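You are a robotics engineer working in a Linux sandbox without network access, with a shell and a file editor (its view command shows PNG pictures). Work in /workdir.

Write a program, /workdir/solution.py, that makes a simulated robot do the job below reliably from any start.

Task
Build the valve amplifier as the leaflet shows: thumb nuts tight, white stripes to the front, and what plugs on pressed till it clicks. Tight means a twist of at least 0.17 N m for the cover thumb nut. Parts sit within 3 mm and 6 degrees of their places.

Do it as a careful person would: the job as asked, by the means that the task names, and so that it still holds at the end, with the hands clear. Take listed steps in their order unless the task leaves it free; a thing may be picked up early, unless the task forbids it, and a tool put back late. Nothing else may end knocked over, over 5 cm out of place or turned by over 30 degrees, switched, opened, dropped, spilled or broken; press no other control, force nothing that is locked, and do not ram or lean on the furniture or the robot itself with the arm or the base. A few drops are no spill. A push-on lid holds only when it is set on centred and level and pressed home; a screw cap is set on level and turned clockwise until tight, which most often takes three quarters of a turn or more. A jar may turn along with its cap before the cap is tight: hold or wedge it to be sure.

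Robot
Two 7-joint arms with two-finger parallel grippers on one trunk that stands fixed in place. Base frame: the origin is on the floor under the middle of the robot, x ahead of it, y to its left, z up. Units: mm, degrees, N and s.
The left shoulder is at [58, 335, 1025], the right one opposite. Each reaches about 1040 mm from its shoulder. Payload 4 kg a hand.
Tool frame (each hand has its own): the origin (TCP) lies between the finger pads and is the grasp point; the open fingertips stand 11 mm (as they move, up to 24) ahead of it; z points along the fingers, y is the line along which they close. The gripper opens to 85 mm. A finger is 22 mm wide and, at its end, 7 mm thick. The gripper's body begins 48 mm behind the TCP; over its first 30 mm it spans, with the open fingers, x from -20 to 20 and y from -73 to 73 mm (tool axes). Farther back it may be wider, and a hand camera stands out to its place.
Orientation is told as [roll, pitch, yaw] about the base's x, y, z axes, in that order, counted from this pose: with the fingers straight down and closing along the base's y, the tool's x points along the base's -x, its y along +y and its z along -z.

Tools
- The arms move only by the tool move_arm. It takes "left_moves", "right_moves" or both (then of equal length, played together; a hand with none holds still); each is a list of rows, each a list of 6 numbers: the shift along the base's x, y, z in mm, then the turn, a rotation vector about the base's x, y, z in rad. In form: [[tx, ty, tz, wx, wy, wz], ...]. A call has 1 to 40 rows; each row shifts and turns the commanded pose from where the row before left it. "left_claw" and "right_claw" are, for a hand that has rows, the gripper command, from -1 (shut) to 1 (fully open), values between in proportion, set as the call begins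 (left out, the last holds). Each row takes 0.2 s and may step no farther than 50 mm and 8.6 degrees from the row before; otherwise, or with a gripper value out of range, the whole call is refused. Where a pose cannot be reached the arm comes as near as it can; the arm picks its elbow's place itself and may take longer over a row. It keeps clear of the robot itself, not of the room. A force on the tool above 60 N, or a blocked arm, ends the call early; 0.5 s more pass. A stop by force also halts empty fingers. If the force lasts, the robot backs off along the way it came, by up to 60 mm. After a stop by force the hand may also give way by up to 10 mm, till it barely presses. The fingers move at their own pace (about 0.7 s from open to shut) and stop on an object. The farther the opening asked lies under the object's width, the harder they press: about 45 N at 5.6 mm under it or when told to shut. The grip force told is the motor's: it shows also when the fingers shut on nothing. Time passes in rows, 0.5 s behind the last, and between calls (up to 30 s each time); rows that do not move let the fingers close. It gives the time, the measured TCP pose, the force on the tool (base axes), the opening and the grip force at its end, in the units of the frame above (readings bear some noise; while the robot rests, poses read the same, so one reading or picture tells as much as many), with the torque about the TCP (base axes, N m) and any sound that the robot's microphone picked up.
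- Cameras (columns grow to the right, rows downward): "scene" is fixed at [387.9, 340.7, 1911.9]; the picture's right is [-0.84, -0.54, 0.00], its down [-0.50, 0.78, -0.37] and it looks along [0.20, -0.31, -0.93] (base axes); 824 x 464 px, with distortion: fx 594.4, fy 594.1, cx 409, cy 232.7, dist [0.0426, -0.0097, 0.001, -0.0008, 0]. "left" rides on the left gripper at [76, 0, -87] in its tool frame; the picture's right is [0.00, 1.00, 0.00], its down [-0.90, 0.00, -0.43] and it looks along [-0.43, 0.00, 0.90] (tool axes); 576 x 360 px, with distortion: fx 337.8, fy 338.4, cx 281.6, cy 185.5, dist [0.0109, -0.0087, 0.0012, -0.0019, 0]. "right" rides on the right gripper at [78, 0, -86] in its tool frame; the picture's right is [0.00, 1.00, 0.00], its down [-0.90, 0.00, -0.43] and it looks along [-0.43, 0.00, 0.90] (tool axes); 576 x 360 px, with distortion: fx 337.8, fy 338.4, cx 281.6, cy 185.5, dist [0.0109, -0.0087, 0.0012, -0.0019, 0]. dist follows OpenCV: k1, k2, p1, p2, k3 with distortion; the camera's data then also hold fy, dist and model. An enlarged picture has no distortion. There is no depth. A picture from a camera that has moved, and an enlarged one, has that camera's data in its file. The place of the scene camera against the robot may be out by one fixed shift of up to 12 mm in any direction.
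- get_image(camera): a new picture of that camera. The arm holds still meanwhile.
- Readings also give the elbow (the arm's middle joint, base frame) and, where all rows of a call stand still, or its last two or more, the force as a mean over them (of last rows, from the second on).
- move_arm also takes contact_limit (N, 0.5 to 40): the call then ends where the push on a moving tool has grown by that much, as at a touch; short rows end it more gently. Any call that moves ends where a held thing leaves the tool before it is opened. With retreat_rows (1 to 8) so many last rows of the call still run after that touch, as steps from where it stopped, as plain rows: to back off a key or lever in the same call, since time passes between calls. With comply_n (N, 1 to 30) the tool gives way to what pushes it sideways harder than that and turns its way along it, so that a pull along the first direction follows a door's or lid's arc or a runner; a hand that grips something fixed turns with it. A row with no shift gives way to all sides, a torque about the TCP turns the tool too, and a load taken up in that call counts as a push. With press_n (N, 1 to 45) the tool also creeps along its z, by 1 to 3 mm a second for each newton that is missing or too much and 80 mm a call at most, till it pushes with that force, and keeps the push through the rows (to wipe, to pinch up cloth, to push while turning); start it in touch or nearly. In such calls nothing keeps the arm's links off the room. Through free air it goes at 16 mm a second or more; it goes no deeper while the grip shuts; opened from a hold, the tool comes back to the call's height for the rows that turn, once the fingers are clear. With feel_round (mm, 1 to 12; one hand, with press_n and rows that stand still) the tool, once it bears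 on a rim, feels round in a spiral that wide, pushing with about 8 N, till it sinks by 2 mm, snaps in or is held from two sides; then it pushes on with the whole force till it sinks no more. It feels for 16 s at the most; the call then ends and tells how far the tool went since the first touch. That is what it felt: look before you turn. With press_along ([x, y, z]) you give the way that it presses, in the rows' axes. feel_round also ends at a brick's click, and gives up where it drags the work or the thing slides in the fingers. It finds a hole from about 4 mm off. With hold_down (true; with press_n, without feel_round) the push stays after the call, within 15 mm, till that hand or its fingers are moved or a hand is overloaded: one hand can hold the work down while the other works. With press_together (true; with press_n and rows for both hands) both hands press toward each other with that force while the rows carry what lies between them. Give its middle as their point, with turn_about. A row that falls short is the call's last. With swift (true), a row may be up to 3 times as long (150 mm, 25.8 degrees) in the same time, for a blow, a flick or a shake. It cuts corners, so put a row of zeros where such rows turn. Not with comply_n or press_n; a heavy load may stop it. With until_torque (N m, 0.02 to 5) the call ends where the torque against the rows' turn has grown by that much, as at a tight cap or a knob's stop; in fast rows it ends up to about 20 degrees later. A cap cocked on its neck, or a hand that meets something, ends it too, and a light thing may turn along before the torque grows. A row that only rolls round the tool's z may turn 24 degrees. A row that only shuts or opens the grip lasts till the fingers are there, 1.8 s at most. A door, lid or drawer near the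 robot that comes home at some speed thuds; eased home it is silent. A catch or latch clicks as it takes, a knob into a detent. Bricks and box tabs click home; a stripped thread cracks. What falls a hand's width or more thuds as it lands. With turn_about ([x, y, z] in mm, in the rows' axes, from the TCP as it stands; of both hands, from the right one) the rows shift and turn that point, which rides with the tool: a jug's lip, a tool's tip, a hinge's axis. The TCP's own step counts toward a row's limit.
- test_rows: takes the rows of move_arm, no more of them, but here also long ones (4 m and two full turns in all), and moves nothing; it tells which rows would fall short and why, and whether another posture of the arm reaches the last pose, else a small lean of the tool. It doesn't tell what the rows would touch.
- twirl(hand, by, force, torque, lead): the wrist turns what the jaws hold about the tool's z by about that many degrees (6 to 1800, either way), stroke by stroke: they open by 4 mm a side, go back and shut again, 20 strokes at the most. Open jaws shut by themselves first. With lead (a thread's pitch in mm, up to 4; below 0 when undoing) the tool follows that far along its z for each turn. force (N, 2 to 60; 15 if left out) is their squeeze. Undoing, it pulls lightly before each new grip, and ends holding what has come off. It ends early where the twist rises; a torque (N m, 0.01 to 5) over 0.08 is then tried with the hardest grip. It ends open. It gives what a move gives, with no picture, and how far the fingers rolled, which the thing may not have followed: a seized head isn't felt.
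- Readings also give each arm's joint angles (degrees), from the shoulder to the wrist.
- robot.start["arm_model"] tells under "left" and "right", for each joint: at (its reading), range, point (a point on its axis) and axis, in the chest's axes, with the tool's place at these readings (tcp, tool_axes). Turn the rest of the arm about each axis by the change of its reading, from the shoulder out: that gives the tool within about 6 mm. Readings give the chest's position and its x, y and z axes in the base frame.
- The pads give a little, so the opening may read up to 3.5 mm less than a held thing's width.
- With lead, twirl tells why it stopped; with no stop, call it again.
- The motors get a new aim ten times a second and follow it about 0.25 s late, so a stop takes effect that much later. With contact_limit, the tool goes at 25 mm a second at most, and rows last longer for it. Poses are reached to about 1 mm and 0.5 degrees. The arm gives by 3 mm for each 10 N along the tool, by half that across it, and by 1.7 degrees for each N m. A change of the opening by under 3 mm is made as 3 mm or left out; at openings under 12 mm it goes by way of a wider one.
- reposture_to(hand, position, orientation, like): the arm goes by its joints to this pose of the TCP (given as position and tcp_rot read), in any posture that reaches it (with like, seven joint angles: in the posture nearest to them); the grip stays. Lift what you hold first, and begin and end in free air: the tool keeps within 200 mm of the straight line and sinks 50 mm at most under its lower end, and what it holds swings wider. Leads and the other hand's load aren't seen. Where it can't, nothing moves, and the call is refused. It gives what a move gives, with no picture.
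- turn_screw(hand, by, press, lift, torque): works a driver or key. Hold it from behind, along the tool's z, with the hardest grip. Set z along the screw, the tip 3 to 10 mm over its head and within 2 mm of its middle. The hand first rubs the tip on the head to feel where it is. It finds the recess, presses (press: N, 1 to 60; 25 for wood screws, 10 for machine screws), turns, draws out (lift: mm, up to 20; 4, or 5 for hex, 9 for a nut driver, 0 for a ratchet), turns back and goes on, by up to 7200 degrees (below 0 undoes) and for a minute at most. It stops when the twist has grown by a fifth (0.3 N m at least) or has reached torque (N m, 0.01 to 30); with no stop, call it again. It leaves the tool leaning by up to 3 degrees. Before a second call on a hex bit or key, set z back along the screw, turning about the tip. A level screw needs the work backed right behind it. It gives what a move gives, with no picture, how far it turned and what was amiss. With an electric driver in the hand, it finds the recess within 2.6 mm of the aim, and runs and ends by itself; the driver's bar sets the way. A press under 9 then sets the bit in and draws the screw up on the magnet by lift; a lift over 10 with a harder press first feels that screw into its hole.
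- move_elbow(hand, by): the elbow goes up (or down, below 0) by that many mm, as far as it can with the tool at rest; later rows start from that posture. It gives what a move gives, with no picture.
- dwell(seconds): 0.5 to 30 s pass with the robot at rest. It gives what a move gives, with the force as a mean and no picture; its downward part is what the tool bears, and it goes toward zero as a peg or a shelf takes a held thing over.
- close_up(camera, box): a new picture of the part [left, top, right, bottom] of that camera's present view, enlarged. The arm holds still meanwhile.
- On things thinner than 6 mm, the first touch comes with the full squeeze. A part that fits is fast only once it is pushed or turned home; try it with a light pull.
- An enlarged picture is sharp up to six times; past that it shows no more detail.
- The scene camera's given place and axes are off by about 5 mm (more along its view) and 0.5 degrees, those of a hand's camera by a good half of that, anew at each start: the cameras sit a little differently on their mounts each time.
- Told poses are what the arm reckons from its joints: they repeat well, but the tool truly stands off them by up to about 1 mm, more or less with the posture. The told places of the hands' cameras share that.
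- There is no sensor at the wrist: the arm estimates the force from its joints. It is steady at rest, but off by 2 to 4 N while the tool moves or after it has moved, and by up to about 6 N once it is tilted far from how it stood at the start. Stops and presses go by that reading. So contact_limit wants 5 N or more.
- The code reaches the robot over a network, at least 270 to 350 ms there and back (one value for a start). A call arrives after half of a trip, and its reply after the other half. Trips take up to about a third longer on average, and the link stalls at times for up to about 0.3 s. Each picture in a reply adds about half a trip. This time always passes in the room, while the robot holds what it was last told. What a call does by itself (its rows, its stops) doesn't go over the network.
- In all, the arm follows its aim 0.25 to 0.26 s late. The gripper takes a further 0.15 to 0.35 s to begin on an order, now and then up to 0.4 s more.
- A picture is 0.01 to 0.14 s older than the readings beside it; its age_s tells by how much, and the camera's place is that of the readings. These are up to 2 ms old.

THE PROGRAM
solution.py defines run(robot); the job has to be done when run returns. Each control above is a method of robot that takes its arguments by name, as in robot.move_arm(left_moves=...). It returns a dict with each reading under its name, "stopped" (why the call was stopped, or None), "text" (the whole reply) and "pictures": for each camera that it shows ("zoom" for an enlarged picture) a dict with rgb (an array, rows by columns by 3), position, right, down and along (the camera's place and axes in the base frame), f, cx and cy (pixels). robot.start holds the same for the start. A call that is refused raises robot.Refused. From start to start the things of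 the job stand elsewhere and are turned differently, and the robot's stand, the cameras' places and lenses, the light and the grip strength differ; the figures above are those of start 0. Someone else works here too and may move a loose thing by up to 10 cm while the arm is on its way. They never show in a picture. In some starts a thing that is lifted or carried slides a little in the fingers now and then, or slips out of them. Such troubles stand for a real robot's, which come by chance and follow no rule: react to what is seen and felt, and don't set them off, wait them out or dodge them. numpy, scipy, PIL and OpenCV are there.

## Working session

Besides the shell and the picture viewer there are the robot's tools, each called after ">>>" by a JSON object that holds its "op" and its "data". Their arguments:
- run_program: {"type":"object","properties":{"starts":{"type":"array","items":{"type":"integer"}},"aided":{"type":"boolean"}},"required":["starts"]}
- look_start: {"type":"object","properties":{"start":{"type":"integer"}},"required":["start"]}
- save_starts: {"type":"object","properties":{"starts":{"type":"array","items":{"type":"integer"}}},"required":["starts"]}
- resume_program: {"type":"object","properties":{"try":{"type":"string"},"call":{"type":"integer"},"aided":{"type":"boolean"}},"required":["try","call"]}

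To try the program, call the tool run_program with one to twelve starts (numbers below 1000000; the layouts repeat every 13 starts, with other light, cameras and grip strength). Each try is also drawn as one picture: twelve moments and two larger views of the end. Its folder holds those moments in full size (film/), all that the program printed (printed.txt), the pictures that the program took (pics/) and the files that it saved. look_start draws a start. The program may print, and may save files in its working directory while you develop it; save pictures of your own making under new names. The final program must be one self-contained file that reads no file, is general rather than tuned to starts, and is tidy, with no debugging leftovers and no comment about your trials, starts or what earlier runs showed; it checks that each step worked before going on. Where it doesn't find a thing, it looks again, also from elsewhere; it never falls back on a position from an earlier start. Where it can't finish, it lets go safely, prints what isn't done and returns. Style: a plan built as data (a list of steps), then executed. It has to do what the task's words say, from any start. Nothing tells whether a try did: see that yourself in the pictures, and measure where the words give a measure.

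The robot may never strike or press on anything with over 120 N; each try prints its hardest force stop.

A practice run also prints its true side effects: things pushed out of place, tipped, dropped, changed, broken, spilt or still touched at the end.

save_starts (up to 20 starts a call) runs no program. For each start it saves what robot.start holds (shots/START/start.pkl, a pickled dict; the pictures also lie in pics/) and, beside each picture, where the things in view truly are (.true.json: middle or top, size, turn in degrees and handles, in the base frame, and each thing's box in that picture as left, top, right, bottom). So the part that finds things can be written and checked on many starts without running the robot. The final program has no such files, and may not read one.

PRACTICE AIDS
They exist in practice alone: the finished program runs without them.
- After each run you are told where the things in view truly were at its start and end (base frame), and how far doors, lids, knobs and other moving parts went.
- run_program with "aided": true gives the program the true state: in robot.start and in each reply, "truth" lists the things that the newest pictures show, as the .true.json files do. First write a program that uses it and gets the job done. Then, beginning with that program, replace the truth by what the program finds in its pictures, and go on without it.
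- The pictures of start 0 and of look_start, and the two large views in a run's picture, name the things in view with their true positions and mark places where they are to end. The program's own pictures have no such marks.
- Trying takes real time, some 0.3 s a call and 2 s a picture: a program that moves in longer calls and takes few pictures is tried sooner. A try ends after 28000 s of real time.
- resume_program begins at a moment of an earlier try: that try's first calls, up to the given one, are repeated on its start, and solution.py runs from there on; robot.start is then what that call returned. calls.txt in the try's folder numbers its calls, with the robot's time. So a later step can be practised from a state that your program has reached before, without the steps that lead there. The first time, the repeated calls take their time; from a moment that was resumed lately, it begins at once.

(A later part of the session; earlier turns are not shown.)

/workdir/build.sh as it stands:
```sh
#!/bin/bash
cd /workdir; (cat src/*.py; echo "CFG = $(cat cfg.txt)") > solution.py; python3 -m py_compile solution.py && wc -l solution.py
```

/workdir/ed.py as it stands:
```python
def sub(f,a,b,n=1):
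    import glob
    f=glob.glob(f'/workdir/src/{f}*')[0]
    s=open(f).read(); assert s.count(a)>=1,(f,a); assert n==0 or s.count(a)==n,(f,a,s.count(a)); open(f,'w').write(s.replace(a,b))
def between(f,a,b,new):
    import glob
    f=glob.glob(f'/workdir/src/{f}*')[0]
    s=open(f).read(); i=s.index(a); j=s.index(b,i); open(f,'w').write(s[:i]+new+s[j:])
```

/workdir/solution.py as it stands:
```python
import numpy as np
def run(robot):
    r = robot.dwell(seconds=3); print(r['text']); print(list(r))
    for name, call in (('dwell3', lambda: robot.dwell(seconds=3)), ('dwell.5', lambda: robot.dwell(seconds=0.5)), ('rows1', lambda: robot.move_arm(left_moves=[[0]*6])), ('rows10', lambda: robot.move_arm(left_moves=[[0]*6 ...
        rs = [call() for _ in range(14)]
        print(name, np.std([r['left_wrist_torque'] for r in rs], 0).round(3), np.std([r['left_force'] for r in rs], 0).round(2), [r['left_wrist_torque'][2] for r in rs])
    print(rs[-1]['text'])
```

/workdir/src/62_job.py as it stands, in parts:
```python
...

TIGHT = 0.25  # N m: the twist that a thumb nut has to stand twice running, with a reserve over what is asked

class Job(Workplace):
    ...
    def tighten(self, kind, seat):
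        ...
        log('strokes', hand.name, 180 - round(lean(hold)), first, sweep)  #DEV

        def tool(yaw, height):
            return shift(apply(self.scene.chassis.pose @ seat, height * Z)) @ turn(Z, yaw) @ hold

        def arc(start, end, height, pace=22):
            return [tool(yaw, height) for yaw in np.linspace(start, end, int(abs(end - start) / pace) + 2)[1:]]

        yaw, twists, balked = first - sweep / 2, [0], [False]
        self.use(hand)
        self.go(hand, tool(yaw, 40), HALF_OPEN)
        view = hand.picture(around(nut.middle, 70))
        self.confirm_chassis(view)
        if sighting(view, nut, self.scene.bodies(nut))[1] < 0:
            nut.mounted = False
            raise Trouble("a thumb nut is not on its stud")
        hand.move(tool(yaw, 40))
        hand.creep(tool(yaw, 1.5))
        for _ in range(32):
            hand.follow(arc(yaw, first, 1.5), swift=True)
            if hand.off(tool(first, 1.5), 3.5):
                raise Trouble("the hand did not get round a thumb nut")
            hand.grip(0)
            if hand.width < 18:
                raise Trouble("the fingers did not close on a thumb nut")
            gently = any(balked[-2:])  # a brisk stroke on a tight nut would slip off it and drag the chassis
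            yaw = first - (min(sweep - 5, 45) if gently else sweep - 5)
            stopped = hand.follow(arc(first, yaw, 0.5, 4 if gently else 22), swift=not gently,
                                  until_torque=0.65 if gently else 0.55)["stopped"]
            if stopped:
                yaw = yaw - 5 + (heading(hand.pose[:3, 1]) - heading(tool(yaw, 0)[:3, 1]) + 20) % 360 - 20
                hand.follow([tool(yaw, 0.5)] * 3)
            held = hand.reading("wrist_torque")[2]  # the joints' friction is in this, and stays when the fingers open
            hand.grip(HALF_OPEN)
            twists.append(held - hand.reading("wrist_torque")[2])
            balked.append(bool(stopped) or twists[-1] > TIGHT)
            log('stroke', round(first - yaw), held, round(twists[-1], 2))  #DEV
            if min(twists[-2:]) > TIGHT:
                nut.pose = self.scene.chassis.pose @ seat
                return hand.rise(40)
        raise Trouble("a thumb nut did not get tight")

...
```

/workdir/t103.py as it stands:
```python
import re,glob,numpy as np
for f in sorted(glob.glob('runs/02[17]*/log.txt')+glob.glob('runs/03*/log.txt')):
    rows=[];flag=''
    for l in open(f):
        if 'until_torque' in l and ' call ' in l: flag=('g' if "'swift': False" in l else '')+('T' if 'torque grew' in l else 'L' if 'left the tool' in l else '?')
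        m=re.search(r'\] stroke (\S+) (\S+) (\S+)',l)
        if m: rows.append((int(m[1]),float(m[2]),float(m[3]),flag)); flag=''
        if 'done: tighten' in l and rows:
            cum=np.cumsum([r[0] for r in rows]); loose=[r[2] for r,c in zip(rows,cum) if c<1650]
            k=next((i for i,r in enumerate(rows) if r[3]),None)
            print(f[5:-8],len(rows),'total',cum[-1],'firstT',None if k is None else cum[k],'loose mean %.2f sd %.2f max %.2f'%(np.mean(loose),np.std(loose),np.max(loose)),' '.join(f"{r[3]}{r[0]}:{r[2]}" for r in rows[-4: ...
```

```bash
cd /workdir && python3 - <<'EOF'
from ed import *
sub('62', 'yaw, twists, balked = first - sweep / 2, [0], [False]', 'yaw, twists, stops = first - sweep / 2, [0], []')
sub('62', '''            gently = any(balked[-2:])  # a brisk stroke on a tight nut would slip off it and drag the chassis
''', '''            gently = any(stops[-2:]) or max(twists[-2:]) > TIGHT  # a brisk stroke would slip off a tight nut
''')
sub('62', '''            balked.append(bool(stopped) or twists[-1] > TIGHT)
''', '''            stops.append(stopped or "")
''')
sub('62', '''            if min(twists[-2:]) > TIGHT:
''', '''            proofs = 2 if "torque" in "".join(stops[-3:]) else 5  # the estimate wavers, so alone it counts for less
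            if min(twists[-proofs:]) > TIGHT:
''')
sub('62', 'that a thumb nut has to stand twice running, with', 'that a thumb nut has to stand stroke after stroke, with')
EOF
./build.sh && grep -n "proofs" -B12 -A4 solution.py | cut -c1-150
```

```text
2830 solution.py
2658-            gently = any(stops[-2:]) or max(twists[-2:]) > TIGHT  # a brisk stroke would slip off a tight nut
2659-            yaw = first - (min(sweep - 5, 45) if gently else sweep - 5)
2660-            stopped = hand.follow(arc(first, yaw, 0.5, 4 if gently else 22), swift=not gently,
2661-                                  until_torque=0.65 if gently else 0.55)["stopped"]
2662-            if stopped:
2663-                yaw = yaw - 5 + (heading(hand.pose[:3, 1]) - heading(tool(yaw, 0)[:3, 1]) + 20) % 360 - 20
2664-                hand.follow([tool(yaw, 0.5)] * 3)
2665-            held = hand.reading("wrist_torque")[2]  # the joints' friction is in this, and stays when the fingers open
2666-            hand.grip(HALF_OPEN)
2667-            twists.append(held - hand.reading("wrist_torque")[2])
2668-            stops.append(stopped or "")
2669-            log('stroke', round(first - yaw), held, round(twists[-1], 2))  #DEV
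2670:            proofs = 2 if "torque" in "".join(stops[-3:]) else 5  # the estimate wavers, so alone it counts for less
2671:            if min(twists[-proofs:]) > TIGHT:
2672-                nut.pose = self.scene.chassis.pose @ seat
2673-                return hand.rise(40)
2674-        raise Trouble("a thumb nut did not get tight")
2675-
```

>>> {"op": "run_program", "data": {"starts": [202,203,204,205,206,207,215], "aided": true}}

```text
start 202: the program ran to its end; ended at 1560 s after 745 calls; force stops 0; side effects: none; picture: runs/035_start202/film.png
truly, at the start (base frame, mm): amplifier chassis middle [700.0, -20.0, 816.0], turned -90.0 degrees; transformer cover middle [647.0, -414.0, 785.0], turned 167.0 degrees; transformer cover middle [781.0, -432.0, 782.0], turned 63.0 degrees; rectifier valve middle [735.0, 335.0, 815.0], turned -65.0 degrees; power valve middle [575.0, 265.0, 808.0], turned -120.0 degrees; power valve middle [655.0, 335.0, 808.0], turned -80.0 degrees; power valve middle [655.0, 195.0, 808.0], turned -50.0 degrees; power valve middle [735.0, 265.0, 808.0], turned -105.0 degrees; driver valve middle [575.0, 195.0, 798.0], turned -125.0 degrees; driver valve middle [655.0, 265.0, 798.0], turned -70.0 degrees; filter capacitor middle [548.0, 140.0, 776.0], turned 164.0 degrees; filter capacitor middle [605.0, 477.0, 765.0], turned 65.0 degrees; cover thumb nut middle [690.0, -235.0, 768.0], turned -90.0 degrees; cover thumb nut middle [651.0, -288.0, 768.0], turned -91.0 degrees; fuse carrier middle [754.0, -339.0, 770.0], turned -9.0 degrees; pointer knob middle [731.0, -241.0, 770.0], turned 79.0 degrees
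truly, at the end (base frame, mm): amplifier chassis middle [700.0, -20.0, 816.0], turned -90.0 degrees; transformer cover middle [762.0, -137.0, 835.0], turned -180.0 degrees; transformer cover middle [762.0, 97.0, 835.0], turned 90.0 degrees; rectifier valve middle [688.0, -20.0, 863.0], turned -91.0 degrees; power valve middle [688.0, 41.0, 856.0], turned -90.0 degrees; power valve middle [688.0, -81.0, 856.0], turned -91.0 degrees; power valve middle [688.0, -142.0, 856.0], turned -90.0 degrees; power valve middle [688.0, 102.0, 856.0], turned -90.0 degrees; driver valve middle [626.0, 102.0, 846.0], turned -92.0 degrees; driver valve middle [626.0, -142.0, 846.0], turned -91.0 degrees; filter capacitor middle [762.0, -72.0, 847.0], turned -90.0 degrees; filter capacitor middle [762.0, 32.0, 847.0], turned -90.0 degrees; cover thumb nut middle [762.0, 98.0, 867.0], turned -115.0 degrees; cover thumb nut middle [762.0, -138.0, 867.0], turned -129.0 degrees; fuse carrier middle [762.0, -20.0, 831.0], turned 149.0 degrees; pointer knob middle [628.0, 38.0, 824.0], turned -90.0 degrees

start 203: the program ran to its end; ended at 1806 s after 806 calls; force stops 0; side effects: none; picture: runs/035_start203/film.png
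truly, at the start (base frame, mm): amplifier chassis middle [629.0, 27.0, 816.0], turned 84.0 degrees; transformer cover middle [738.0, -207.0, 785.0], turned -129.0 degrees; transformer cover middle [825.0, -306.0, 785.0], turned 146.0 degrees; rectifier valve middle [735.0, 385.0, 815.0], turned -65.0 degrees; power valve middle [575.0, 315.0, 808.0], turned -120.0 degrees; power valve middle [655.0, 385.0, 808.0], turned -80.0 degrees; power valve middle [655.0, 245.0, 808.0], turned -50.0 degrees; power valve middle [735.0, 315.0, 808.0], turned -105.0 degrees; driver valve middle [575.0, 245.0, 798.0], turned -125.0 degrees; driver valve middle [655.0, 315.0, 798.0], turned -70.0 degrees; filter capacitor middle [735.0, 245.0, 799.0], turned -60.0 degrees; filter capacitor middle [545.0, 411.0, 776.0], turned 109.0 degrees; cover thumb nut middle [690.0, -185.0, 768.0], turned -90.0 degrees; cover thumb nut middle [690.0, -253.0, 768.0], turned -90.0 degrees; fuse carrier middle [626.0, -258.0, 770.0], turned 137.0 degrees; pointer knob middle [545.0, -226.0, 770.0], turned 73.0 degrees
truly, at the end (base frame, mm): amplifier chassis middle [629.0, 27.0, 816.0], turned 84.0 degrees; transformer cover middle [556.0, -84.0, 835.0], turned -96.0 degrees; transformer cover middle [580.0, 151.0, 835.0], turned 174.0 degrees; rectifier valve middle [641.0, 25.0, 863.0], turned 84.0 degrees; power valve middle [654.0, 147.0, 856.0], turned 85.0 degrees; power valve middle [648.0, 86.0, 856.0], turned 85.0 degrees; power valve middle [628.0, -96.0, 856.0], turned 84.0 degrees; power valve middle [635.0, -35.0, 856.0], turned 85.0 degrees; driver valve middle [690.0, -103.0, 846.0], turned 85.0 degrees; driver valve middle [716.0, 140.0, 846.0], turned 86.0 degrees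; filter capacitor middle [562.0, -18.0, 847.0], turned 85.0 degrees; filter capacitor middle [573.0, 85.0, 847.0], turned 87.0 degrees; cover thumb nut middle [555.0, -84.0, 867.0], turned -111.0 degrees; cover thumb nut middle [580.0, 151.0, 867.0], turned -88.0 degrees; fuse carrier middle [568.0, 33.0, 831.0], turned 67.0 degrees; pointer knob middle [695.0, -39.0, 824.0], turned 87.0 degrees
  the left hand did not get through: stopped in row 5 (left hand): the held thing left the tool; the commanded pose is now the measured one

start 204: the program ran to its end; ended at 1799 s after 832 calls; force stops 0; side effects: none; picture: runs/035_start204/film.png
truly, at the start (base frame, mm): amplifier chassis middle [700.0, -20.0, 816.0], turned -90.0 degrees; transformer cover middle [737.0, -248.0, 785.0], turned -125.0 degrees; transformer cover middle [745.0, -438.0, 781.0], turned 73.0 degrees; rectifier valve middle [735.0, 335.0, 815.0], turned -65.0 degrees; power valve middle [575.0, 265.0, 808.0], turned -120.0 degrees; power valve middle [655.0, 335.0, 808.0], turned -80.0 degrees; power valve middle [655.0, 195.0, 808.0], turned -50.0 degrees; power valve middle [735.0, 265.0, 808.0], turned -105.0 degrees; driver valve middle [575.0, 195.0, 798.0], turned -125.0 degrees; driver valve middle [655.0, 265.0, 798.0], turned -70.0 degrees; filter capacitor middle [692.0, 180.0, 776.0], turned 140.0 degrees; filter capacitor middle [539.0, 525.0, 765.0], turned -76.0 degrees; cover thumb nut middle [690.0, -235.0, 768.0], turned -90.0 degrees; cover thumb nut middle [690.0, -303.0, 768.0], turned -90.0 degrees; fuse carrier middle [616.0, -429.0, 759.0], turned -168.0 degrees; pointer knob middle [545.0, -33.0, 770.0], turned -148.0 degrees
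truly, at the end (base frame, mm): amplifier chassis middle [700.0, -20.0, 816.0], turned -90.0 degrees; transformer cover middle [762.0, 98.0, 835.0], turned -89.0 degrees; transformer cover middle [763.0, -138.0, 835.0], turned 90.0 degrees; rectifier valve middle [688.0, -20.0, 863.0], turned -90.0 degrees; power valve middle [688.0, 41.0, 856.0], turned -89.0 degrees; power valve middle [688.0, 102.0, 856.0], turned -89.0 degrees; power valve middle [688.0, -81.0, 856.0], turned -90.0 degrees; power valve middle [688.0, -142.0, 856.0], turned -91.0 degrees; driver valve middle [626.0, 102.0, 846.0], turned -90.0 degrees; driver valve middle [626.0, -142.0, 846.0], turned -89.0 degrees; filter capacitor middle [762.0, -72.0, 847.0], turned -89.0 degrees; filter capacitor middle [762.0, 32.0, 847.0], turned -90.0 degrees; cover thumb nut middle [762.0, 98.0, 867.0], turned -116.0 degrees; cover thumb nut middle [762.0, -138.0, 867.0], turned -122.0 degrees; fuse carrier middle [762.0, -20.0, 831.0], turned -164.0 degrees; pointer knob middle [628.0, 38.0, 824.0], turned -89.0 degrees
  the power valve sits badly between the fingers

start 205: the program ran to its end; ended at 1728 s after 834 calls; force stops 0; side effects: none; picture: runs/035_start205/film.png
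truly, at the start (base frame, mm): amplifier chassis middle [675.0, -48.0, 816.0], turned -178.0 degrees; transformer cover middle [821.0, -284.0, 785.0], turned -116.0 degrees; transformer cover middle [765.0, -393.0, 785.0], turned -105.0 degrees; rectifier valve middle [735.0, 335.0, 815.0], turned -65.0 degrees; power valve middle [575.0, 265.0, 808.0], turned -120.0 degrees; power valve middle [655.0, 335.0, 808.0], turned -80.0 degrees; power valve middle [655.0, 195.0, 808.0], turned -50.0 degrees; power valve middle [735.0, 265.0, 808.0], turned -105.0 degrees; driver valve middle [575.0, 195.0, 798.0], turned -125.0 degrees; driver valve middle [655.0, 265.0, 798.0], turned -70.0 degrees; filter capacitor middle [722.0, 108.0, 776.0], turned 90.0 degrees; filter capacitor middle [669.0, 136.0, 776.0], turned -58.0 degrees; cover thumb nut middle [690.0, -235.0, 768.0], turned -90.0 degrees; cover thumb nut middle [690.0, -303.0, 768.0], turned -90.0 degrees; fuse carrier middle [654.0, -378.0, 770.0], turned -130.0 degrees; pointer knob middle [551.0, -232.0, 770.0], turned -150.0 degrees
truly, at the end (base frame, mm): amplifier chassis middle [675.0, -48.0, 816.0], turned -178.0 degrees; transformer cover middle [795.0, -106.0, 835.0], turned -88.0 degrees; transformer cover middle [559.0, -114.0, 835.0], turned -88.0 degrees; rectifier valve middle [675.0, -36.0, 863.0], turned -178.0 degrees; power valve middle [553.0, -40.0, 856.0], turned -177.0 degrees; power valve middle [736.0, -34.0, 856.0], turned 179.0 degrees; power valve middle [614.0, -38.0, 856.0], turned -178.0 degrees; power valve middle [797.0, -32.0, 856.0], turned 179.0 degrees; driver valve middle [551.0, 22.0, 846.0], turned -178.0 degrees; driver valve middle [795.0, 30.0, 846.0],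 turned -178.0 degrees; filter capacitor middle [625.0, -112.0, 847.0], turned -177.0 degrees; filter capacitor middle [729.0, -109.0, 847.0], turned -180.0 degrees; cover thumb nut middle [559.0, -114.0, 867.0], turned -123.0 degrees; cover thumb nut middle [795.0, -106.0, 867.0], turned -116.0 degrees; fuse carrier middle [677.0, -110.0, 831.0], turned 152.0 degrees; pointer knob middle [731.0, 26.0, 824.0], turned -178.0 degrees
  the right hand did not get through: stopped in row 1 (right hand): the held thing left the tool; the commanded pose is now the measured one
  the fuse carrier sits badly between the fingers
  the power valve did not come up

start 206: the program ran to its end; ended at 1493 s after 750 calls; force stops 0; side effects: none; picture: runs/035_start206/film.png
truly, at the start (base frame, mm): amplifier chassis middle [700.0, -20.0, 816.0], turned -90.0 degrees; transformer cover middle [790.0, -245.0, 785.0], turned -78.0 degrees; transformer cover middle [711.0, -406.0, 785.0], turned 154.0 degrees; rectifier valve middle [735.0, 335.0, 815.0], turned -65.0 degrees; power valve middle [575.0, 265.0, 808.0], turned -120.0 degrees; power valve middle [655.0, 335.0, 808.0], turned -80.0 degrees; power valve middle [655.0, 195.0, 808.0], turned -50.0 degrees; power valve middle [735.0, 265.0, 808.0], turned -105.0 degrees; driver valve middle [575.0, 195.0, 798.0], turned -125.0 degrees; driver valve middle [655.0, 265.0, 798.0], turned -70.0 degrees; filter capacitor middle [560.0, 90.0, 776.0], turned -18.0 degrees; filter capacitor middle [575.0, 335.0, 799.0], turned -115.0 degrees; cover thumb nut middle [690.0, -235.0, 768.0], turned -90.0 degrees; cover thumb nut middle [690.0, -303.0, 768.0], turned -90.0 degrees; fuse carrier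 middle [605.0, -417.0, 764.0], turned -82.0 degrees; pointer knob middle [614.0, -215.0, 770.0], turned 147.0 degrees
truly, at the end (base frame, mm): amplifier chassis middle [700.0, -20.0, 816.0], turned -90.0 degrees; transformer cover middle [763.0, 97.0, 835.0], turned -90.0 degrees; transformer cover middle [762.0, -138.0, 835.0], turned 180.0 degrees; rectifier valve middle [688.0, -20.0, 863.0], turned -90.0 degrees; power valve middle [688.0, 41.0, 856.0], turned -89.0 degrees; power valve middle [688.0, -81.0, 856.0], turned -90.0 degrees; power valve middle [688.0, -142.0, 856.0], turned -90.0 degrees; power valve middle [688.0, 102.0, 856.0], turned -90.0 degrees; driver valve middle [626.0, -142.0, 846.0], turned -90.0 degrees; driver valve middle [626.0, 102.0, 846.0], turned -90.0 degrees; filter capacitor middle [762.0, -72.0, 847.0], turned -90.0 degrees; filter capacitor middle [762.0, 32.0, 847.0], turned -90.0 degrees; cover thumb nut middle [762.0, 98.0, 867.0], turned -177.0 degrees; cover thumb nut middle [762.0, -138.0, 867.0], turned -123.0 degrees; fuse carrier middle [762.0, -20.0, 831.0], turned 168.0 degrees; pointer knob middle [628.0, 38.0, 824.0], turned -90.0 degrees

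start 207: the program ran to its end; ended at 1524 s after 770 calls; force stops 0; side effects: none; picture: runs/035_start207/film.png
truly, at the start (base frame, mm): amplifier chassis middle [700.0, 30.0, 816.0], turned -90.0 degrees; transformer cover middle [825.0, -382.0, 782.0], turned -152.0 degrees; transformer cover middle [748.0, -231.0, 785.0], turned -10.0 degrees; rectifier valve middle [735.0, 385.0, 815.0], turned -65.0 degrees; power valve middle [575.0, 315.0, 808.0], turned -120.0 degrees; power valve middle [655.0, 385.0, 808.0], turned -80.0 degrees; power valve middle [655.0, 245.0, 808.0], turned -50.0 degrees; power valve middle [706.0, 296.0, 776.0], turned -6.0 degrees; driver valve middle [575.0, 245.0, 798.0], turned -125.0 degrees; driver valve middle [655.0, 315.0, 798.0], turned -70.0 degrees; filter capacitor middle [735.0, 245.0, 799.0], turned -60.0 degrees; filter capacitor middle [522.0, 505.0, 765.0], turned 128.0 degrees; cover thumb nut middle [690.0, -185.0, 768.0], turned -90.0 degrees; cover thumb nut middle [690.0, -253.0, 768.0], turned -90.0 degrees; fuse carrier middle [698.0, -365.0, 770.0], turned 159.0 degrees; pointer knob middle [546.0, -259.0, 770.0], turned 168.0 degrees
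truly, at the end (base frame, mm): amplifier chassis middle [700.0, 30.0, 816.0], turned -90.0 degrees; transformer cover middle [763.0, -88.0, 835.0], turned -180.0 degrees; transformer cover middle [763.0, 147.0, 835.0], turned -90.0 degrees; rectifier valve middle [688.0, 30.0, 863.0], turned -90.0 degrees; power valve middle [688.0, -31.0, 856.0], turned -92.0 degrees; power valve middle [689.0, 91.0, 856.0], turned -89.0 degrees; power valve middle [689.0, 152.0, 856.0], turned -90.0 degrees; power valve middle [688.0, -92.0, 856.0], turned -89.0 degrees; driver valve middle [627.0, 152.0, 846.0], turned -90.0 degrees; driver valve middle [626.0, -92.0, 846.0], turned -91.0 degrees; filter capacitor middle [763.0, 82.0, 847.0], turned -91.0 degrees; filter capacitor middle [762.0, -22.0, 847.0], turned -89.0 degrees; cover thumb nut middle [763.0, 148.0, 867.0], turned -137.0 degrees; cover thumb nut middle [762.0, -88.0, 867.0], turned -112.0 degrees; fuse carrier middle [762.0, 30.0, 832.0], turned -150.0 degrees; pointer knob middle [628.0, 30.0, 824.0], turned -90.0 degrees
  the fuse carrier sits badly between the fingers

start 215: the program ran to its end; ended at 1541 s after 739 calls; force stops 0; side effects: none; picture: runs/035_start215/film.png
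truly, at the start (base frame, mm): amplifier chassis middle [700.0, -20.0, 816.0], turned -90.0 degrees; transformer cover middle [647.0, -414.0, 785.0], turned 167.0 degrees; transformer cover middle [781.0, -432.0, 782.0], turned 63.0 degrees; rectifier valve middle [735.0, 335.0, 815.0], turned -65.0 degrees; power valve middle [575.0, 265.0, 808.0], turned -120.0 degrees; power valve middle [655.0, 335.0, 808.0], turned -80.0 degrees; power valve middle [655.0, 195.0, 808.0], turned -50.0 degrees; power valve middle [735.0, 265.0, 808.0], turned -105.0 degrees; driver valve middle [575.0, 195.0, 798.0], turned -125.0 degrees; driver valve middle [655.0, 265.0, 798.0], turned -70.0 degrees; filter capacitor middle [548.0, 140.0, 776.0], turned 164.0 degrees; filter capacitor middle [605.0, 477.0, 765.0], turned 65.0 degrees; cover thumb nut middle [690.0, -235.0, 768.0], turned -90.0 degrees; cover thumb nut middle [651.0, -288.0, 768.0], turned -91.0 degrees; fuse carrier middle [754.0, -339.0, 770.0], turned -9.0 degrees; pointer knob middle [731.0, -241.0, 770.0], turned 79.0 degrees
truly, at the end (base frame, mm): amplifier chassis middle [700.0, -20.0, 816.0], turned -90.0 degrees; transformer cover middle [762.0, 98.0, 835.0], turned 90.0 degrees; transformer cover middle [763.0, -137.0, 835.0], turned 90.0 degrees; rectifier valve middle [688.0, -20.0, 863.0], turned -90.0 degrees; power valve middle [688.0, -142.0, 856.0], turned -90.0 degrees; power valve middle [688.0, 41.0, 856.0], turned -90.0 degrees; power valve middle [688.0, -81.0, 856.0], turned -90.0 degrees; power valve middle [688.0, 102.0, 856.0], turned -91.0 degrees; driver valve middle [626.0, 102.0, 846.0], turned -87.0 degrees; driver valve middle [626.0, -142.0, 846.0], turned -90.0 degrees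; filter capacitor middle [762.0, -72.0, 847.0], turned -89.0 degrees; filter capacitor middle [762.0, 32.0, 847.0], turned -89.0 degrees; cover thumb nut middle [762.0, 98.0, 867.0], turned -145.0 degrees; cover thumb nut middle [762.0, -138.0, 867.0], turned -122.0 degrees; fuse carrier middle [762.0, -20.0, 831.0], turned -125.0 degrees; pointer knob middle [628.0, 38.0, 824.0], turned -90.0 degrees
```

```bash
cd /workdir && cp -r src src_035 && for d in runs/035_*; do echo "== $d"; grep -E "PRINT|FAILED|OUT OF|nudge|thud|crack" $d/log.txt | grep -v "PRINT done" | cut -c1-150 | head -12; grep "check knob" $d/log.txt | awk '{print $NF}' | tr '\n' ' '; grep "== done" $d/log.txt | tail -1 | cut -c1-100; done; python3 t103.py | grep ^035 | cut -c1-150
```

```text
== runs/035_start202
0.3 0.0 -5.1 -4.9 [744 v210 1554s] == done; next: None cpu 310 real 3507
== runs/035_start203
[302 v82 736s]   call move_arm {} stopped in row 5 (left hand): the held thing left the tool; the commanded pose is now the measured one ['heard: thud
[302 v82 736s] PRINT   the left hand did not get through: stopped in row 5 (left hand): the held thing left the tool; the commanded pose is now the me
2.8 -0.0 0.2 [805 v256 1799s] == done; next: None cpu 346 real 3519
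== runs/035_start204
[616 v175 1340s] PRINT   the power valve sits badly between the fingers
0.6 0.4 0.0 [831 v249 1794s] == done; next: None cpu 377 real 3752
== runs/035_start205
[62 v26 146s] PRINT   the right hand did not get through: stopped in row 1 (right hand): the held thing left the tool; the commanded pose is now the m
[257 v47 612s] PRINT   the fuse carrier sits badly between the fingers
[557 v152 1218s] PRINT   the power valve did not come up
0.4 -0.2 0.1 [833 v245 1723s] == done; next: None cpu 322 real 3695
== runs/035_start206
0.2 -0.3 -0.7 [749 v215 1484s] == done; next: None cpu 238 real 3516
== runs/035_start207
[275 v49 603s] PRINT   the fuse carrier sits badly between the fingers
-0.1 0.2 0.1 [769 v224 1518s] == done; next: None cpu 291 real 3375
== runs/035_start215
-0.1 -2.1 -2.7 [738 v212 1537s] == done; next: None cpu 263 real 3373
035_start202 19 total 2256 firstT 2216 loose mean -0.01 sd 0.11 max 0.16 125:-0.09 125:0.15 T91:0.38 gT40:0.53
035_start202 23 total 2565 firstT 2565 loose mean -0.01 sd 0.10 max 0.10 45:0.21 45:0.5 45:0.42 gT45:0.34
035_start203 9 total 2241 firstT 2196 loose mean 0.03 sd 0.10 max 0.22 295:0.11 295:-0.09 T131:0.7 45:0.3
035_start203 10 total 2330 firstT 2240 loose mean 0.03 sd 0.10 max 0.20 295:-0.12 T175:0.17 45:0.65 45:0.53
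035_start204 18 total 2165 firstT 2165 loose mean 0.07 sd 0.10 max 0.24 125:0.07 125:0.1 125:0.7 gT40:0.69
035_start204 18 total 2215 firstT 2183 loose mean 0.03 sd 0.05 max 0.13 135:0.12 135:0.23 T23:0.38 gT32:0.48
035_start205 22 total 2200 firstT 2193 loose mean 0.01 sd 0.05 max 0.12 105:-0.06 105:0.05 T93:0.28 gT7:0.4
035_start205 9 total 2222 firstT 2210 loose mean -0.00 sd 0.02 max 0.03 295:0.02 295:-0.05 T145:0.68 gT12:0.36
035_start206 22 total 2167 firstT 2046 loose mean 0.02 sd 0.09 max 0.21 gT8:0.59 45:0.13 gT11:0.8 gT12:0.4
035_start206 18 total 2213 firstT 2180 loose mean 0.03 sd 0.10 max 0.18 135:0.19 135:0.24 T20:0.27 gT33:0.51
035_start207 18 total 2242 firstT 2222 loose mean 0.01 sd 0.05 max 0.08 135:-0.01 135:0.16 T62:0.31 gT20:0.59
035_start207 19 total 2204 firstT 2186 loose mean 0.00 sd 0.05 max 0.11 125:-0.11 125:0.14 T61:0.61 gT18:0.8
035_start215 20 total 2103 firstT 2056 loose mean 0.10 sd 0.09 max 0.26 125:-0.04 T91:0.17 gT22:0.61 gT25:0.56
035_start215 18 total 2218 firstT 2187 loose mean 0.01 sd 0.08 max 0.13 135:-0.06 135:0.13 T27:0.6 gT31:0.61
```

```bash
cd /workdir && L() { awk -F'[][ ]' -v a=$2 -v b=$3 '$2>=a && $2<=b' runs/$1/log.txt | grep -vE "review False|chassis 0" | cut -c1-${4:-190}; }; L 035_start202 722 744 210; echo; L 035_start203 292 304
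```

```text
[723 v203 1523s] witness 0.59 461 [1.9 1.5 0. ]
[723 v203 1523s] held 2 0.67 107 4.91 [[-0.8  0.5  1. ] [ 0.  -0.5  0. ]] 0.7 117 4.9 [[-1.4 -0.5  1. ] [ 0.   1.  -0. ]]
[723 v203 1523s] top stripe 131
[723 v203 1523s] line up [ 1.2  0.6 36.5] 0.6 1.36
[724 v203 1527s]     mv r 3 {'limit': 9} at [624.4 -79.9 860.7] err [-0.4  0.5 -0.5] 0.3 F [-1.4 -0.1 -2.7] Mz -0.05 w 25.7 q [  32   46   18   76  -21   53 -143] 
[726 v205 1527s] witness 0.62 461 [1.8 1.2 0.7]
[726 v205 1527s] held 2 0.38 65 4.94 [[ 0.1  0.1  2.1] [ 0.  -0.1 -0. ]] 0.63 105 5.22 [[-0.9  0.2  1.2] [ 0.   8.  -0. ]]
[726 v205 1527s] top stripe 118
[726 v205 1527s] line up [-1.7 -1.4 19.5] 9.5 2.21
[727 v205 1530s]     mv r 3 {'limit': 9} at [623.3 -81.2 858.5] err [-0.3  0.1 -0.2] 0.3 F [-1.9 -0.8 -2.4] Mz -0.11 w 25.7 q [  30   41   16   86  -26   39 -142] 
[729 v207 1530s] witness 0.55 412 [1.4 1.  0.4]
[729 v207 1530s] held 2 0.56 97 4.5 [[ 0.2  0.3 -0.2] [-0.  -0.4 -0. ]] 0.68 116 4.5 [[-0.2  0.2 -0.2] [ 0.  -7.5  0. ]]
[729 v207 1530s] top stripe 110
[729 v207 1530s] line up [-0.3 -0.2 17. ] 0.4 0.49
[730 v207 1533s]     mv r 2 {'limit': 9} at [623.7 -80.9 858.9] err [-0.5  0.  -0.2] 0.4 F [-1.6 -1.3 -4.7] Mz -0.21 w 25.7 q [  30   41   16   86  -26   40 -142] 
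[731 v207 1535s]   call move_arm {'contact_limit': 7} stopped in row 5 (right hand): the force on the tool changed by as much as was asked; the commanded pose now l [] [-3.1, 1.1, -1.6] 25.7 []
[731 v207 1535s]     mv r 10 {'limit': 7} at [623.5 -80.9 854.3] err [-0.7  0.  15. ] 0.4 F [-3.1  1.1 -1.6] Mz -0.29 w 25.7 q [  30   42   16   86  -26   39 -141] 
[731 v207 1535s] lowered 12.7
[732 v207 1536s]   call move_arm {'contact_limit': 7} stopped in row 4 (right hand): the force on the tool changed by as much as was asked; the commanded pose now l [] [-3.6, -0.6, -2.2] 25.7 []
[732 v207 1536s]     mv r 8 {'limit': 7} at [623.  -80.8 853.7] err [-1.2  0.1 14.4] 0.4 F [-3.6 -0.6 -2.2] Mz -0.16 w 25.7 q [  31   42   16   86  -26   39 -142] 
[732 v207 1536s] lowered 12.1
[733 v207 1540s]   call move_arm {'press_n': 9, 'press_along': [0, 0, -1], 'feel_round': 4} stopped in row 3 (right hand): it sank and bears again, or is held from two sides; the commanded pose is now t [] [-2.
[733 v207 1540s]     mv r 3 {'ess_n': 9, 'along': [0, 0, -1], 'round': 4} at [622.7 -80.9 845.8] err [-0.3 -0.1 -7.9] 0.7 F [-2.9 -0.2 -1. ] Mz -0.19 w 25.7 q [  30   42   15   87  -27   38 -140] ['the right to
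[733 v207 1540s] felt 4.2 [-1.5  0. ]
[734 v207 1541s]   call move_arm {'contact_limit': 7} stopped in row 4 (right hand): the force on the tool changed by as much as was asked; the commanded pose now l [] [-1.6, 0.9, -1.3] 25.7 []
[734 v207 1541s]     mv r 4 {'limit': 7} at [622.7 -80.8 845.7] err [0.  0.1 6.4] 0.3 F [-1.6  0.9 -1.3] Mz -0.23 w 25.7 q [  30   42   15   87  -27   38 -141] 
[734 v207 1541s] lowered 4.1
[735 v208 1541s] top stripe 127
[735 v208 1541s] trued knob -0.2
[736 v208 1543s]   call move_arm {'press_n': 28, 'press_along': [0, 0, -1], 'comply_n': 3} None [] [-9.1, -2.3, 17.3] 25.7 []
[736 v208 1543s]     mv r 3 {'ess_n': 28, 'along': [0, 0, -1], 'ply_n': 3} at [623.3 -80.5 842.6] err [-0.   0.6 -3.1] 0.5 F [-9.1 -2.3 17.3] Mz -0.2 w 25.7 q [  30   43   15   88  -28   37 -140] 
[737 v208 1545s]   call move_arm {'press_n': 37, 'press_along': [0, 0, -1], 'comply_n': 3} None ['heard: snap'] [-11.4, -2.4, 32.2] 25.7 []
[737 v208 1545s]     mv r 3 {'ess_n': 37, 'along': [0, 0, -1], 'ply_n': 3} at [623.6 -80.2 841.7] err [ 0.3  0.3 -0.9] 1.2 F [-11.4  -2.4  32.2] Mz -0.21 w 25.7 q [  29   42   14   89  -28   34 -139] 
[738 v208 1546s]   call move_arm {'press_n': 6, 'press_along': [0, 0, -1]} None [] [-1.1, 2.2, 7.2] 25.7 []
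[738 v208 1546s]     mv r 3 {'ess_n': 6, 'along': [0, 0, -1]} at [623.7 -80.2 841.8] err [0.1 0.  0.1] 0.4 F [-1.1  2.2  7.2] Mz -0.21 w 25.7 q [  30   42   15   89  -28   35 -139] 
[739 v208 1548s]     mv r 1 {'_claw': -0.25} at [623.7 -80.1 841.8] err [0.  0.1 0. ] 0.1 F [-4.6  0.4 -3.2] Mz -0.24 w 32.0 q [  30   42   15   89  -28   35 -139] 
[740 v208 1550s]     mv r 2 {} at [618.4 -82.7 867.3] err [-5.3 -2.5 -9.2] 1.2 F [-4.9 -1.  -3.5] Mz -0.34 w 32.0 q [  31   40   17   87  -26   40 -141] 
[741 v208 1551s]     mv r 1 {} at [624.7 -80.1 876.2] err [ 1.   0.1 -0.3] 0.4 F [-3.2 -1.6 -3.4] Mz -0.13 w 32.0 q [  31   40   17   86  -27   41 -141] 
[742 v209 1551s] top stripe 193
[742 v209 1551s] check knob True 0.91 109 [ 1.6  0.7 -0.6] 0.2 -5.1
[743 v209 1554s]     mv r 10 {'_claw': 0.41} at [545.4 -24.2 963.4] err [-0.1 -0.3 -0.1] 0.3 F [-2.  -1.3 -2.8] Mz 0.08 w 60.1 q [  73   37   38   87   14   50 -146] 
[744 v210 1554s] top stripe 214
[744 v210 1554s] check knob True 0.9 88 [ 0.7 -0.2 -0.2] 0.2 -4.9
[744 v210 1554s] PRINT done: put on knob 3
[744 v210 1554s] == done; next: None cpu 310 real 3507

[292 v78 719s] review True capacitor 0 [575.4 384.  799.4] [0.  0.1 0.2] 0.86 157 4.6 4.5
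[292 v78 719s] stripe 111 0.28 -0.28 0.0
[293 v79 719s] other driver valve [575.  243.9 797.9] [ 0.6 -0.3 -0. ] 0.68 115
[293 v79 719s] stripe 1 0.54 -0.16 0.0
[294 v80 719s] other power valve [575.6 313.9 807.8] [ 0.  -0.1 -0. ] 0.78 119
[294 v80 719s] stripe 0 -0.34 0.36 0.0
[294 v80 719s] plan capacitor [575.4 384.1 799.7] 0 left 0.6 margin 9.0 w 30 tilts 0 0 to [573.   84.3 822.3] 0 True
[295 v80 726s]     mv l 3 {'_claw': 0.08} at [574.7 384.9 872.8] err [-0.8  0.8 -0.1] 0.3 F [ 1.1 -1.5 -2.3] Mz 0.14 w 46.4 q [  8  39  23  87 -16  58  41] 
[296 v81 726s] review True capacitor 0 [575.4 384.1 799.7] [ 0.4  0.  -0.1] 0.92 184 4.6 4.6
[297 v81 728s]     mv l 1 {} at [575.  384.9 873.1] err [-0.8  0.8 -0.1] 0.3 F [ 2.3 -1.9 -1.1] Mz 0.11 w 46.4 q [  7  39  23  87 -17  58  41] 
[298 v81 730s]     mv l 5 {'limit': 9} at [575.8 384.7 831.5] err [ 0.   0.6 -0.2] 0.3 F [ 0.1 -1.7  1.4] Mz 0.23 w 46.4 q [  6  42  21  89 -18  53  42] 
[299 v82 730s] at grasp 0.86 252 4.4 [-0.2  0.   0.2 -0.  -0.   0. ] hand off [ 0.5 -0.   0.2]
[300 v82 733s]     mv l 1 {'_claw': -1.0} at [575.9 384.5 832. ] err [-0.1  0.5  0.3] 0.4 F [ 0.6 -2.2  1.6] Mz 0.17 w 29.7 q [  6  42  21  89 -18  53  42] 
[301 v82 734s]     mv l 2 {} at [575.3 384.8 853.5] err [-0.7  0.8 -0.2] 0.4 F [ 0.4 -1.5 -1.3] Mz -0.02 w 29.7 q [  7  40  22  88 -17  55  42] 
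[302 v82 736s]   call move_arm {} stopped in row 5 (left hand): the held thing left the tool; the commanded pose is now the measured one ['heard: thud'] [0.6, -0.8, 1.2] 0.0 []
[302 v82 736s]     mv l 10 {} at [575.1 286.2 970.2] err [  1.8 202.3  37.4] 29.9 F [ 0.6 -0.8  1.2] Mz 0.1 w 0.0 q [ 17  32  20  78 -11  72  40] 
[302 v82 736s] 
[302 v82 736s] PRINT   the left hand did not get through: stopped in row 5 (left hand): the held thing left the tool; the commanded pose is now the measured one
[304 v82 740s]     mv l 1 {'_claw': -0.01} at [574.9 285.9 970.2] err [0. 0. 0.] 0.0 F [ 0.5 -1.8  0.6] Mz 0.24 w 42.5 q [ 17  32  20  78 -11  72  40] 
```

```bash
cd /workdir && L() { awk -F'[][ ]' -v a=$2 -v b=$3 '$2>=a && $2<=b' runs/$1/log.txt | grep -vE "review False|chassis 0" | sed -E 's/ q \[[^]]*\]//; s/the commanded pose.*\[\]//' | cut -c1-${4:-190}; }; L 035_start205 530 590 200
```

```text
[530 v144 1169s]     mv l 17 {'_claw': 0.41} at [736.5  90.3 949. ] err [ 0.3  1.1 -0.4] 0.1 F [-2.4  0.1  3.5] Mz 0.48 w 60.7 
[531 v145 1169s] stripe 159 0.46 0.0 -0.0
[531 v145 1169s] check power valve True 0.8 88 [ 0.3 -0.5  2.9] 1.1 0.1
[532 v145 1174s]     mv l 16 {'_claw': -0.13} at [729.  -32.6 941.6] err [-0.5  0.7  0.3] 0.2 F [-1.7 -0.2  2.4] Mz 0.22 w 36.8 
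[533 v145 1175s]     mv l 1 {} at [729.1 -32.6 941.7] err [-0.4  0.7  0.4] 0.2 F [-1.2 -0.3  2.4] Mz 0.19 w 36.8 
[534 v145 1178s]     mv l 7 {'limit': 9} at [729.3 -32.3 880.5] err [-0.2  1.   0. ] 0.2 F [-0.7 -2.5  3.2] Mz 0.36 w 36.8 
[535 v146 1178s] at grasp 0.77 50 2.4 [ 0.5 -0.1 -0.2 -0.1 -0.2 -0. ] hand off [ 0.2  0.4 -0.2]
[536 v146 1181s]     mv l 1 {'_claw': -1.0} at [729.2 -32.4 880.9] err [-0.5  0.5  0.5] 0.1 F [-0.8 -2.4  3.2] Mz 0.35 w 28.1 
[537 v146 1182s]   call move_arm {'press_n': 28, 'press_along': [0, 0, -1], 'comply_n': 3} None [] [-7.1, 1.0, 21.4] 28.1 []
[537 v146 1182s]     mv l 3 {'ess_n': 28, 'along': [0, 0, -1], 'ply_n': 3} at [729.  -32.8 880.6] err [-0.7  0.1  0.2] 0.3 F [-7.1  1.  21.4] Mz 0.39 w 28.1 
[538 v146 1184s]   call move_arm {'press_n': 37, 'press_along': [0, 0, -1], 'comply_n': 3} None ['heard: snap'] [-6.8, 1.2, 30.6] 28.1 []
[538 v146 1184s]     mv l 3 {'ess_n': 37, 'along': [0, 0, -1], 'ply_n': 3} at [728.4 -32.7 879.3] err [-0.6  0.1 -1.3] 0.8 F [-6.8  1.2 30.6] Mz 0.27 w 28.1 
[539 v146 1185s]   call move_arm {'press_n': 6, 'press_along': [0, 0, -1]} None [] [0.5, -3.4, 9.8] 28.1 []
[539 v146 1185s]     mv l 3 {'ess_n': 6, 'along': [0, 0, -1]} at [728.5 -32.7 879.3] err [0.1 0.  0. ] 0.1 F [ 0.5 -3.4  9.8] Mz 0.33 w 28.1 
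[540 v146 1187s]     mv l 1 {'_claw': -0.18} at [728.4 -32.7 879.2] err [-0.1  0.  -0.1] 0.1 F [-1.2 -2.3  2. ] Mz 0.34 w 34.7 
[541 v146 1189s]     mv l 4 {} at [725.8 -31.  931.8] err [-2.7  1.7 -8.1] 1.5 F [0.3 0.1 1.8] Mz 0.06 w 34.7 
[542 v146 1190s]     mv l 1 {} at [728.7 -33.  939.2] err [ 0.2 -0.3 -0.7] 0.2 F [-0.1  1.   1.1] Mz -0.01 w 34.7 
[543 v147 1190s] stripe 38 0.48 0.06 0.0
[543 v147 1190s] check power valve True 0.84 51 [-0.4  0.2 -0.1] 0.8 69.1
[544 v147 1195s]     mv l 16 {'_claw': 0.41} at [736.   89.7 948. ] err [-0.2  0.6  0.5] 0.2 F [-2.7 -0.1  3.3] Mz 0.53 w 60.5 
[545 v148 1195s] stripe 164 0.46 0.0 0.0
[545 v148 1195s] check power valve True 0.87 98 [-0.2  0.1  0.4] 0.7 -0.9
[545 v148 1195s] plan power valve [735.6 -34.6 856.6] 0 left 3.3 margin 9.0 w 28 tilts 20 20 to [736.4 -34.4 823.6] 0 True
[546 v148 1200s]     mv l 6 {'_claw': 0.41} at [ 624.4   16.2 1015. ] err [-0.1  0.4 -0.1] 0.1 F [-1.   0.1  2.8] Mz 0.14 w 60.7 
[547 v149 1200s] review True power valve 2 [735.6 -34.6 856.6] [ 1.6 -0.  -1.8] 0.81 25 2.8 2.7
[547 v149 1200s] stripe 0 0.29 0.43 -0.0
[548 v149 1203s]     mv l 6 {'_claw': 0.41} at [722.2 116.5 984.2] err [-1.3  0.3 -1.2] 0.3 F [-1.   0.9  3.7] Mz 0.42 w 60.7 
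[549 v150 1203s] review True power valve 1 [737.2 -34.6 854.8] [-0.4 -4.1 -1.3] 0.83 58 2.8 2.6
[549 v150 1203s] stripe 138 0.51 0.06 2.0
[549 v150 1203s] plan power valve [736.8 -38.7 853.5] 1 left 4.7 margin 5.0 w 28 tilts 20 20 to [736.4 -34.4 823.6] 0 True
[550 v150 1208s]     mv l 12 {'_claw': -0.06} at [730.2 -37.3 935.9] err [-0.2  0.6  0.2] 0.3 F [-1.8 -1.1  1.5] Mz 0.34 w 40.7 
[551 v151 1208s] review True power valve 2 [736.8 -38.7 853.5] [-0.7  5.8  0.6] 0.87 48 2.9 2.6
[552 v151 1210s]     mv l 1 {} at [730.4 -32.6 935.9] err [-0.2  0.2 -0.1] 0.5 F [-1.4  0.   1.1] Mz 0.27 w 40.7 
[553 v151 1213s]     mv l 5 {'limit': 9} at [730.2 -32.3 888.1] err [-0.4  0.5 -0.5] 0.4 F [-1.1 -1.7  3.8] Mz 0.39 w 40.7 
[554 v152 1213s] at grasp 0.7 57 3.3 [-1.2 -0.8  0.3 -1.1  0.8  0. ] hand off [ 0.7 -0.3  0.6]
[555 v152 1215s]     mv l 1 {'_claw': -1.0} at [729.7 -33.1 888.8] err [-1.  -0.3  0.2] 0.2 F [-1.8 -2.9  3.6] Mz 0.33 w 28.3 
[556 v152 1216s]     mv l 2 {} at [729.8 -33.2 888.9] err [ -0.9  -0.4 -21.7] 0.7 F [ 4.4 -6.8 -8.9] Mz 0.48 w 28.3 
[557 v152 1218s]   call move_arm {'comply_n': 4} stopped in row 2 (left hand): the arm was blocked; 
[557 v152 1218s]     mv l 2 {'ply_n': 4} at [730.3 -33.4 889.5] err [ -0.4  -0.6 -43.1] 3.0 F [-1.9 -1.5  3.1] Mz 0.24 w 28.1 
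[557 v152 1218s] 
[557 v152 1218s] PRINT   the power valve did not come up
[559 v152 1222s]     mv l 1 {'_claw': -0.01} at [730.3 -33.5 889.5] err [0. 0. 0.] 0.0 F [-1.5 -0.2  3.2] Mz 0.26 w 41.6 
[559 v152 1222s] plan power valve [734.8 -33.8 854.4] 2 right 5.7 margin 9.0 w 28 tilts 18 20 to [736.4 -34.4 823.6] 0 True
[560 v152 1229s]     mv l 21 {} at [ 389.5  420.5 1171.8] err [-0.5  0.5  1.8] 0.4 F [-0.8  0.1  3.3] Mz 0.27 w 41.6 
[561 v152 1237s]   call reposture_to {'hand': 'right'} None [] [1.2, -0.3, -1.0] 60.0 []
[562 v152 1240s]     mv r 11 {'_claw': 0.04} at [729.1 -33.6 931.5] err [-0.6  0.9 -0.2] 0.3 F [-0.5 -1.  -0.3] Mz 0.1 w 43.9 
[563 v153 1240s] review True power valve 3 [734.8 -33.8 854.4] [ 2.1 -1.3 -0.4] 0.97 28 2.4 2.2
[564 v153 1242s]     mv r 1 {} at [731.9 -35.5 930.6] err [-0.5 -0.4 -1.1] 0.3 F [-1.2 -0.6  0.1] Mz 0.13 w 43.9 
[565 v153 1245s]     mv r 5 {'limit': 9} at [732.  -34.4 888. ] err [-0.4  0.7 -0.6] 0.2 F [-0.9  0.  -0.9] Mz 0.2 w 43.9 
[566 v154 1245s] at grasp 0.35 14 3.1 [ 0.5  0.2  0.5 -0.   0.1  0. ] hand off [ 0.6 -0.1 -0. ]
[567 v154 1247s]     mv r 1 {'_claw': -1.0} at [732.  -34.5 888.4] err [-0.3  0.5 -0.5] 0.0 F [-0.7  0.2 -0.7] Mz 0.18 w 28.8 
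[568 v154 1248s]     mv r 2 {} at [732.1 -34.4 888.5] err [ -0.2   0.6 -22.4] 0.4 F [  5.9   3.1 -17.5] Mz 0.15 w 28.8 
[569 v154 1249s]   call move_arm {'comply_n': 4} None ['heard: pop'] [-0.7, -0.2, 12.0] 29.2 []
[569 v154 1249s]     mv r 2 {'ply_n': 4} at [736.5 -32.8 948.4] err [ 4.2  2.2 15.5] 0.9 F [-0.7 -0.2 12. ] Mz 0.09 w 29.2 
[570 v154 1251s]     mv r 1 {} at [727.9 -36.1 930.5] err [ -2.3  -1.5 -17.6] 2.0 F [-1.2 -0.7 -0.5] Mz 0.25 w 29.2 
[571 v154 1252s]     mv r 2 {} at [729.9 -34.5 948.9] err [-0.3  0.1  0.8] 0.1 F [-1.6 -0.7 -2.1] Mz 0.19 w 29.2 
[573 v156 1252s] witness 0.81 987 [0.6 0.4 0.2]
[573 v156 1252s] held 2 0.59 129 3.88 [[-0.8 -0.2  2.5] [-0.  -0.1  0. ]] 0.86 185 4.14 [[ 1.6  0.1  2.2] [ 0.5 -2.8  0. ]]
[573 v156 1252s] line up [ 3.5  0.7 60.3] 2.9 4.22
[574 v156 1258s]     mv r 6 {'limit': 9} at [729.9 -34.5 905.9] err [0.2 0.4 1.1] 0.4 F [-0.8  0.1 -0.9] Mz 0.22 w 28.8 
[576 v158 1258s] witness 0.75 727 [0.7 0.6 0.2]
[576 v158 1258s] held 2 0.81 101 2.85 [[-0.   0.   0.8] [ 0.  -0.3 -0. ]] 0.82 107 3.19 [[-1.   0.   1.3] [ 0.  -3.4 -0. ]]
[576 v158 1258s] line up [ 0.5 -0.1 17. ] 0.5 0.57
[577 v158 1262s]     mv r 2 {'limit': 9} at [729.  -34.2 905.4] err [-0.4  0.2  0.6] 0.3 F [-0.7  0.  -0.9] Mz 0.19 w 28.8 
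[578 v158 1265s]     mv r 9 {'limit': 7} at [730.  -34.  890.3] err [0.6 0.4 3. ] 0.5 F [-1.5 -1.8  2.5] Mz 0.31 w 28.8 
[578 v158 1265s] lowered 1.5
[579 v159 1265s] stripe 0 -0.09 0.64 0.0
[579 v159 1265s] trued False
[580 v159 1267s]     mv r 1 {'_claw': 0.04} at [729.3 -33.7 887.6] err [-0.4  0.7 -2.8] 0.1 F [-0.7 -0.8 -0.8] Mz 0.24 w 44.4 
[581 v159 1268s]     mv r 3 {} at [729.5 -34.4 931.8] err [-0.2 -0.  -2.2] 0.1 F [-0.3 -2.1 -1.7] Mz 0.26 w 44.4 
[582 v160 1268s] stripe 16 0.12 0.49 0.0
[582 v160 1268s] check power valve False 0.81 35 [ 0.1 -0.1  0.7] 0.1 False
[583 v160 1273s]     mv r 16 {} at [ 389.6 -418.9 1169.7] err [-0.4  1.1 -0.3] 0.3 F [ 0.1 -1.  -1.4] Mz 0.39 w 44.4 
[584 v160 1277s]     mv l 14 {'_claw': 0.41} at [704.6  11.8 996. ] err [-0.2  0.3 -0.9] 0.5 F [-1.   0.3  2.8] Mz 0.17 w 59.6 
[585 v161 1277s] stripe 167 0.46 0.03 1.0
[585 v161 1277s] check power valve True 0.71 80 [-0.4  0.1  1.3] 1.6 -3.6
[586 v161 1280s]     mv l 3 {'_claw': 0.41} at [658.3  -8.4 985.2] err [0.1 0.7 0.7] 0.3 F [-1.1 -0.1  2.6] Mz 0.21 w 59.6 
[587 v162 1280s] stripe 117 0.35 0.32 1.0
[587 v162 1280s] check power valve True 0.61 67 [ 0.1 -0.3  2.5] 0.1 -2.7
[588 v162 1284s]     mv l 14 {} at [ 388.7  419.2 1170.1] err [-1.3 -0.8  0.1] 0.3 F [-0.2 -0.2  4.8] Mz 0.26 w 59.6 
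[589 v162 1288s]     mv r 15 {'_claw': 0.04} at [729.9 -33.  933.6] err [ 0.2  1.4 -0.3] 0.1 F [ 0.4 -0.1 -1.1] Mz 0.07 w 44.4 
[590 v162 1289s]     mv r 1 {} at [729.7 -33.  934.4] err [0.  1.4 0.5] 0.2 F [ 0.3  0.2 -1.1] Mz 0.07 w 44.4 
```

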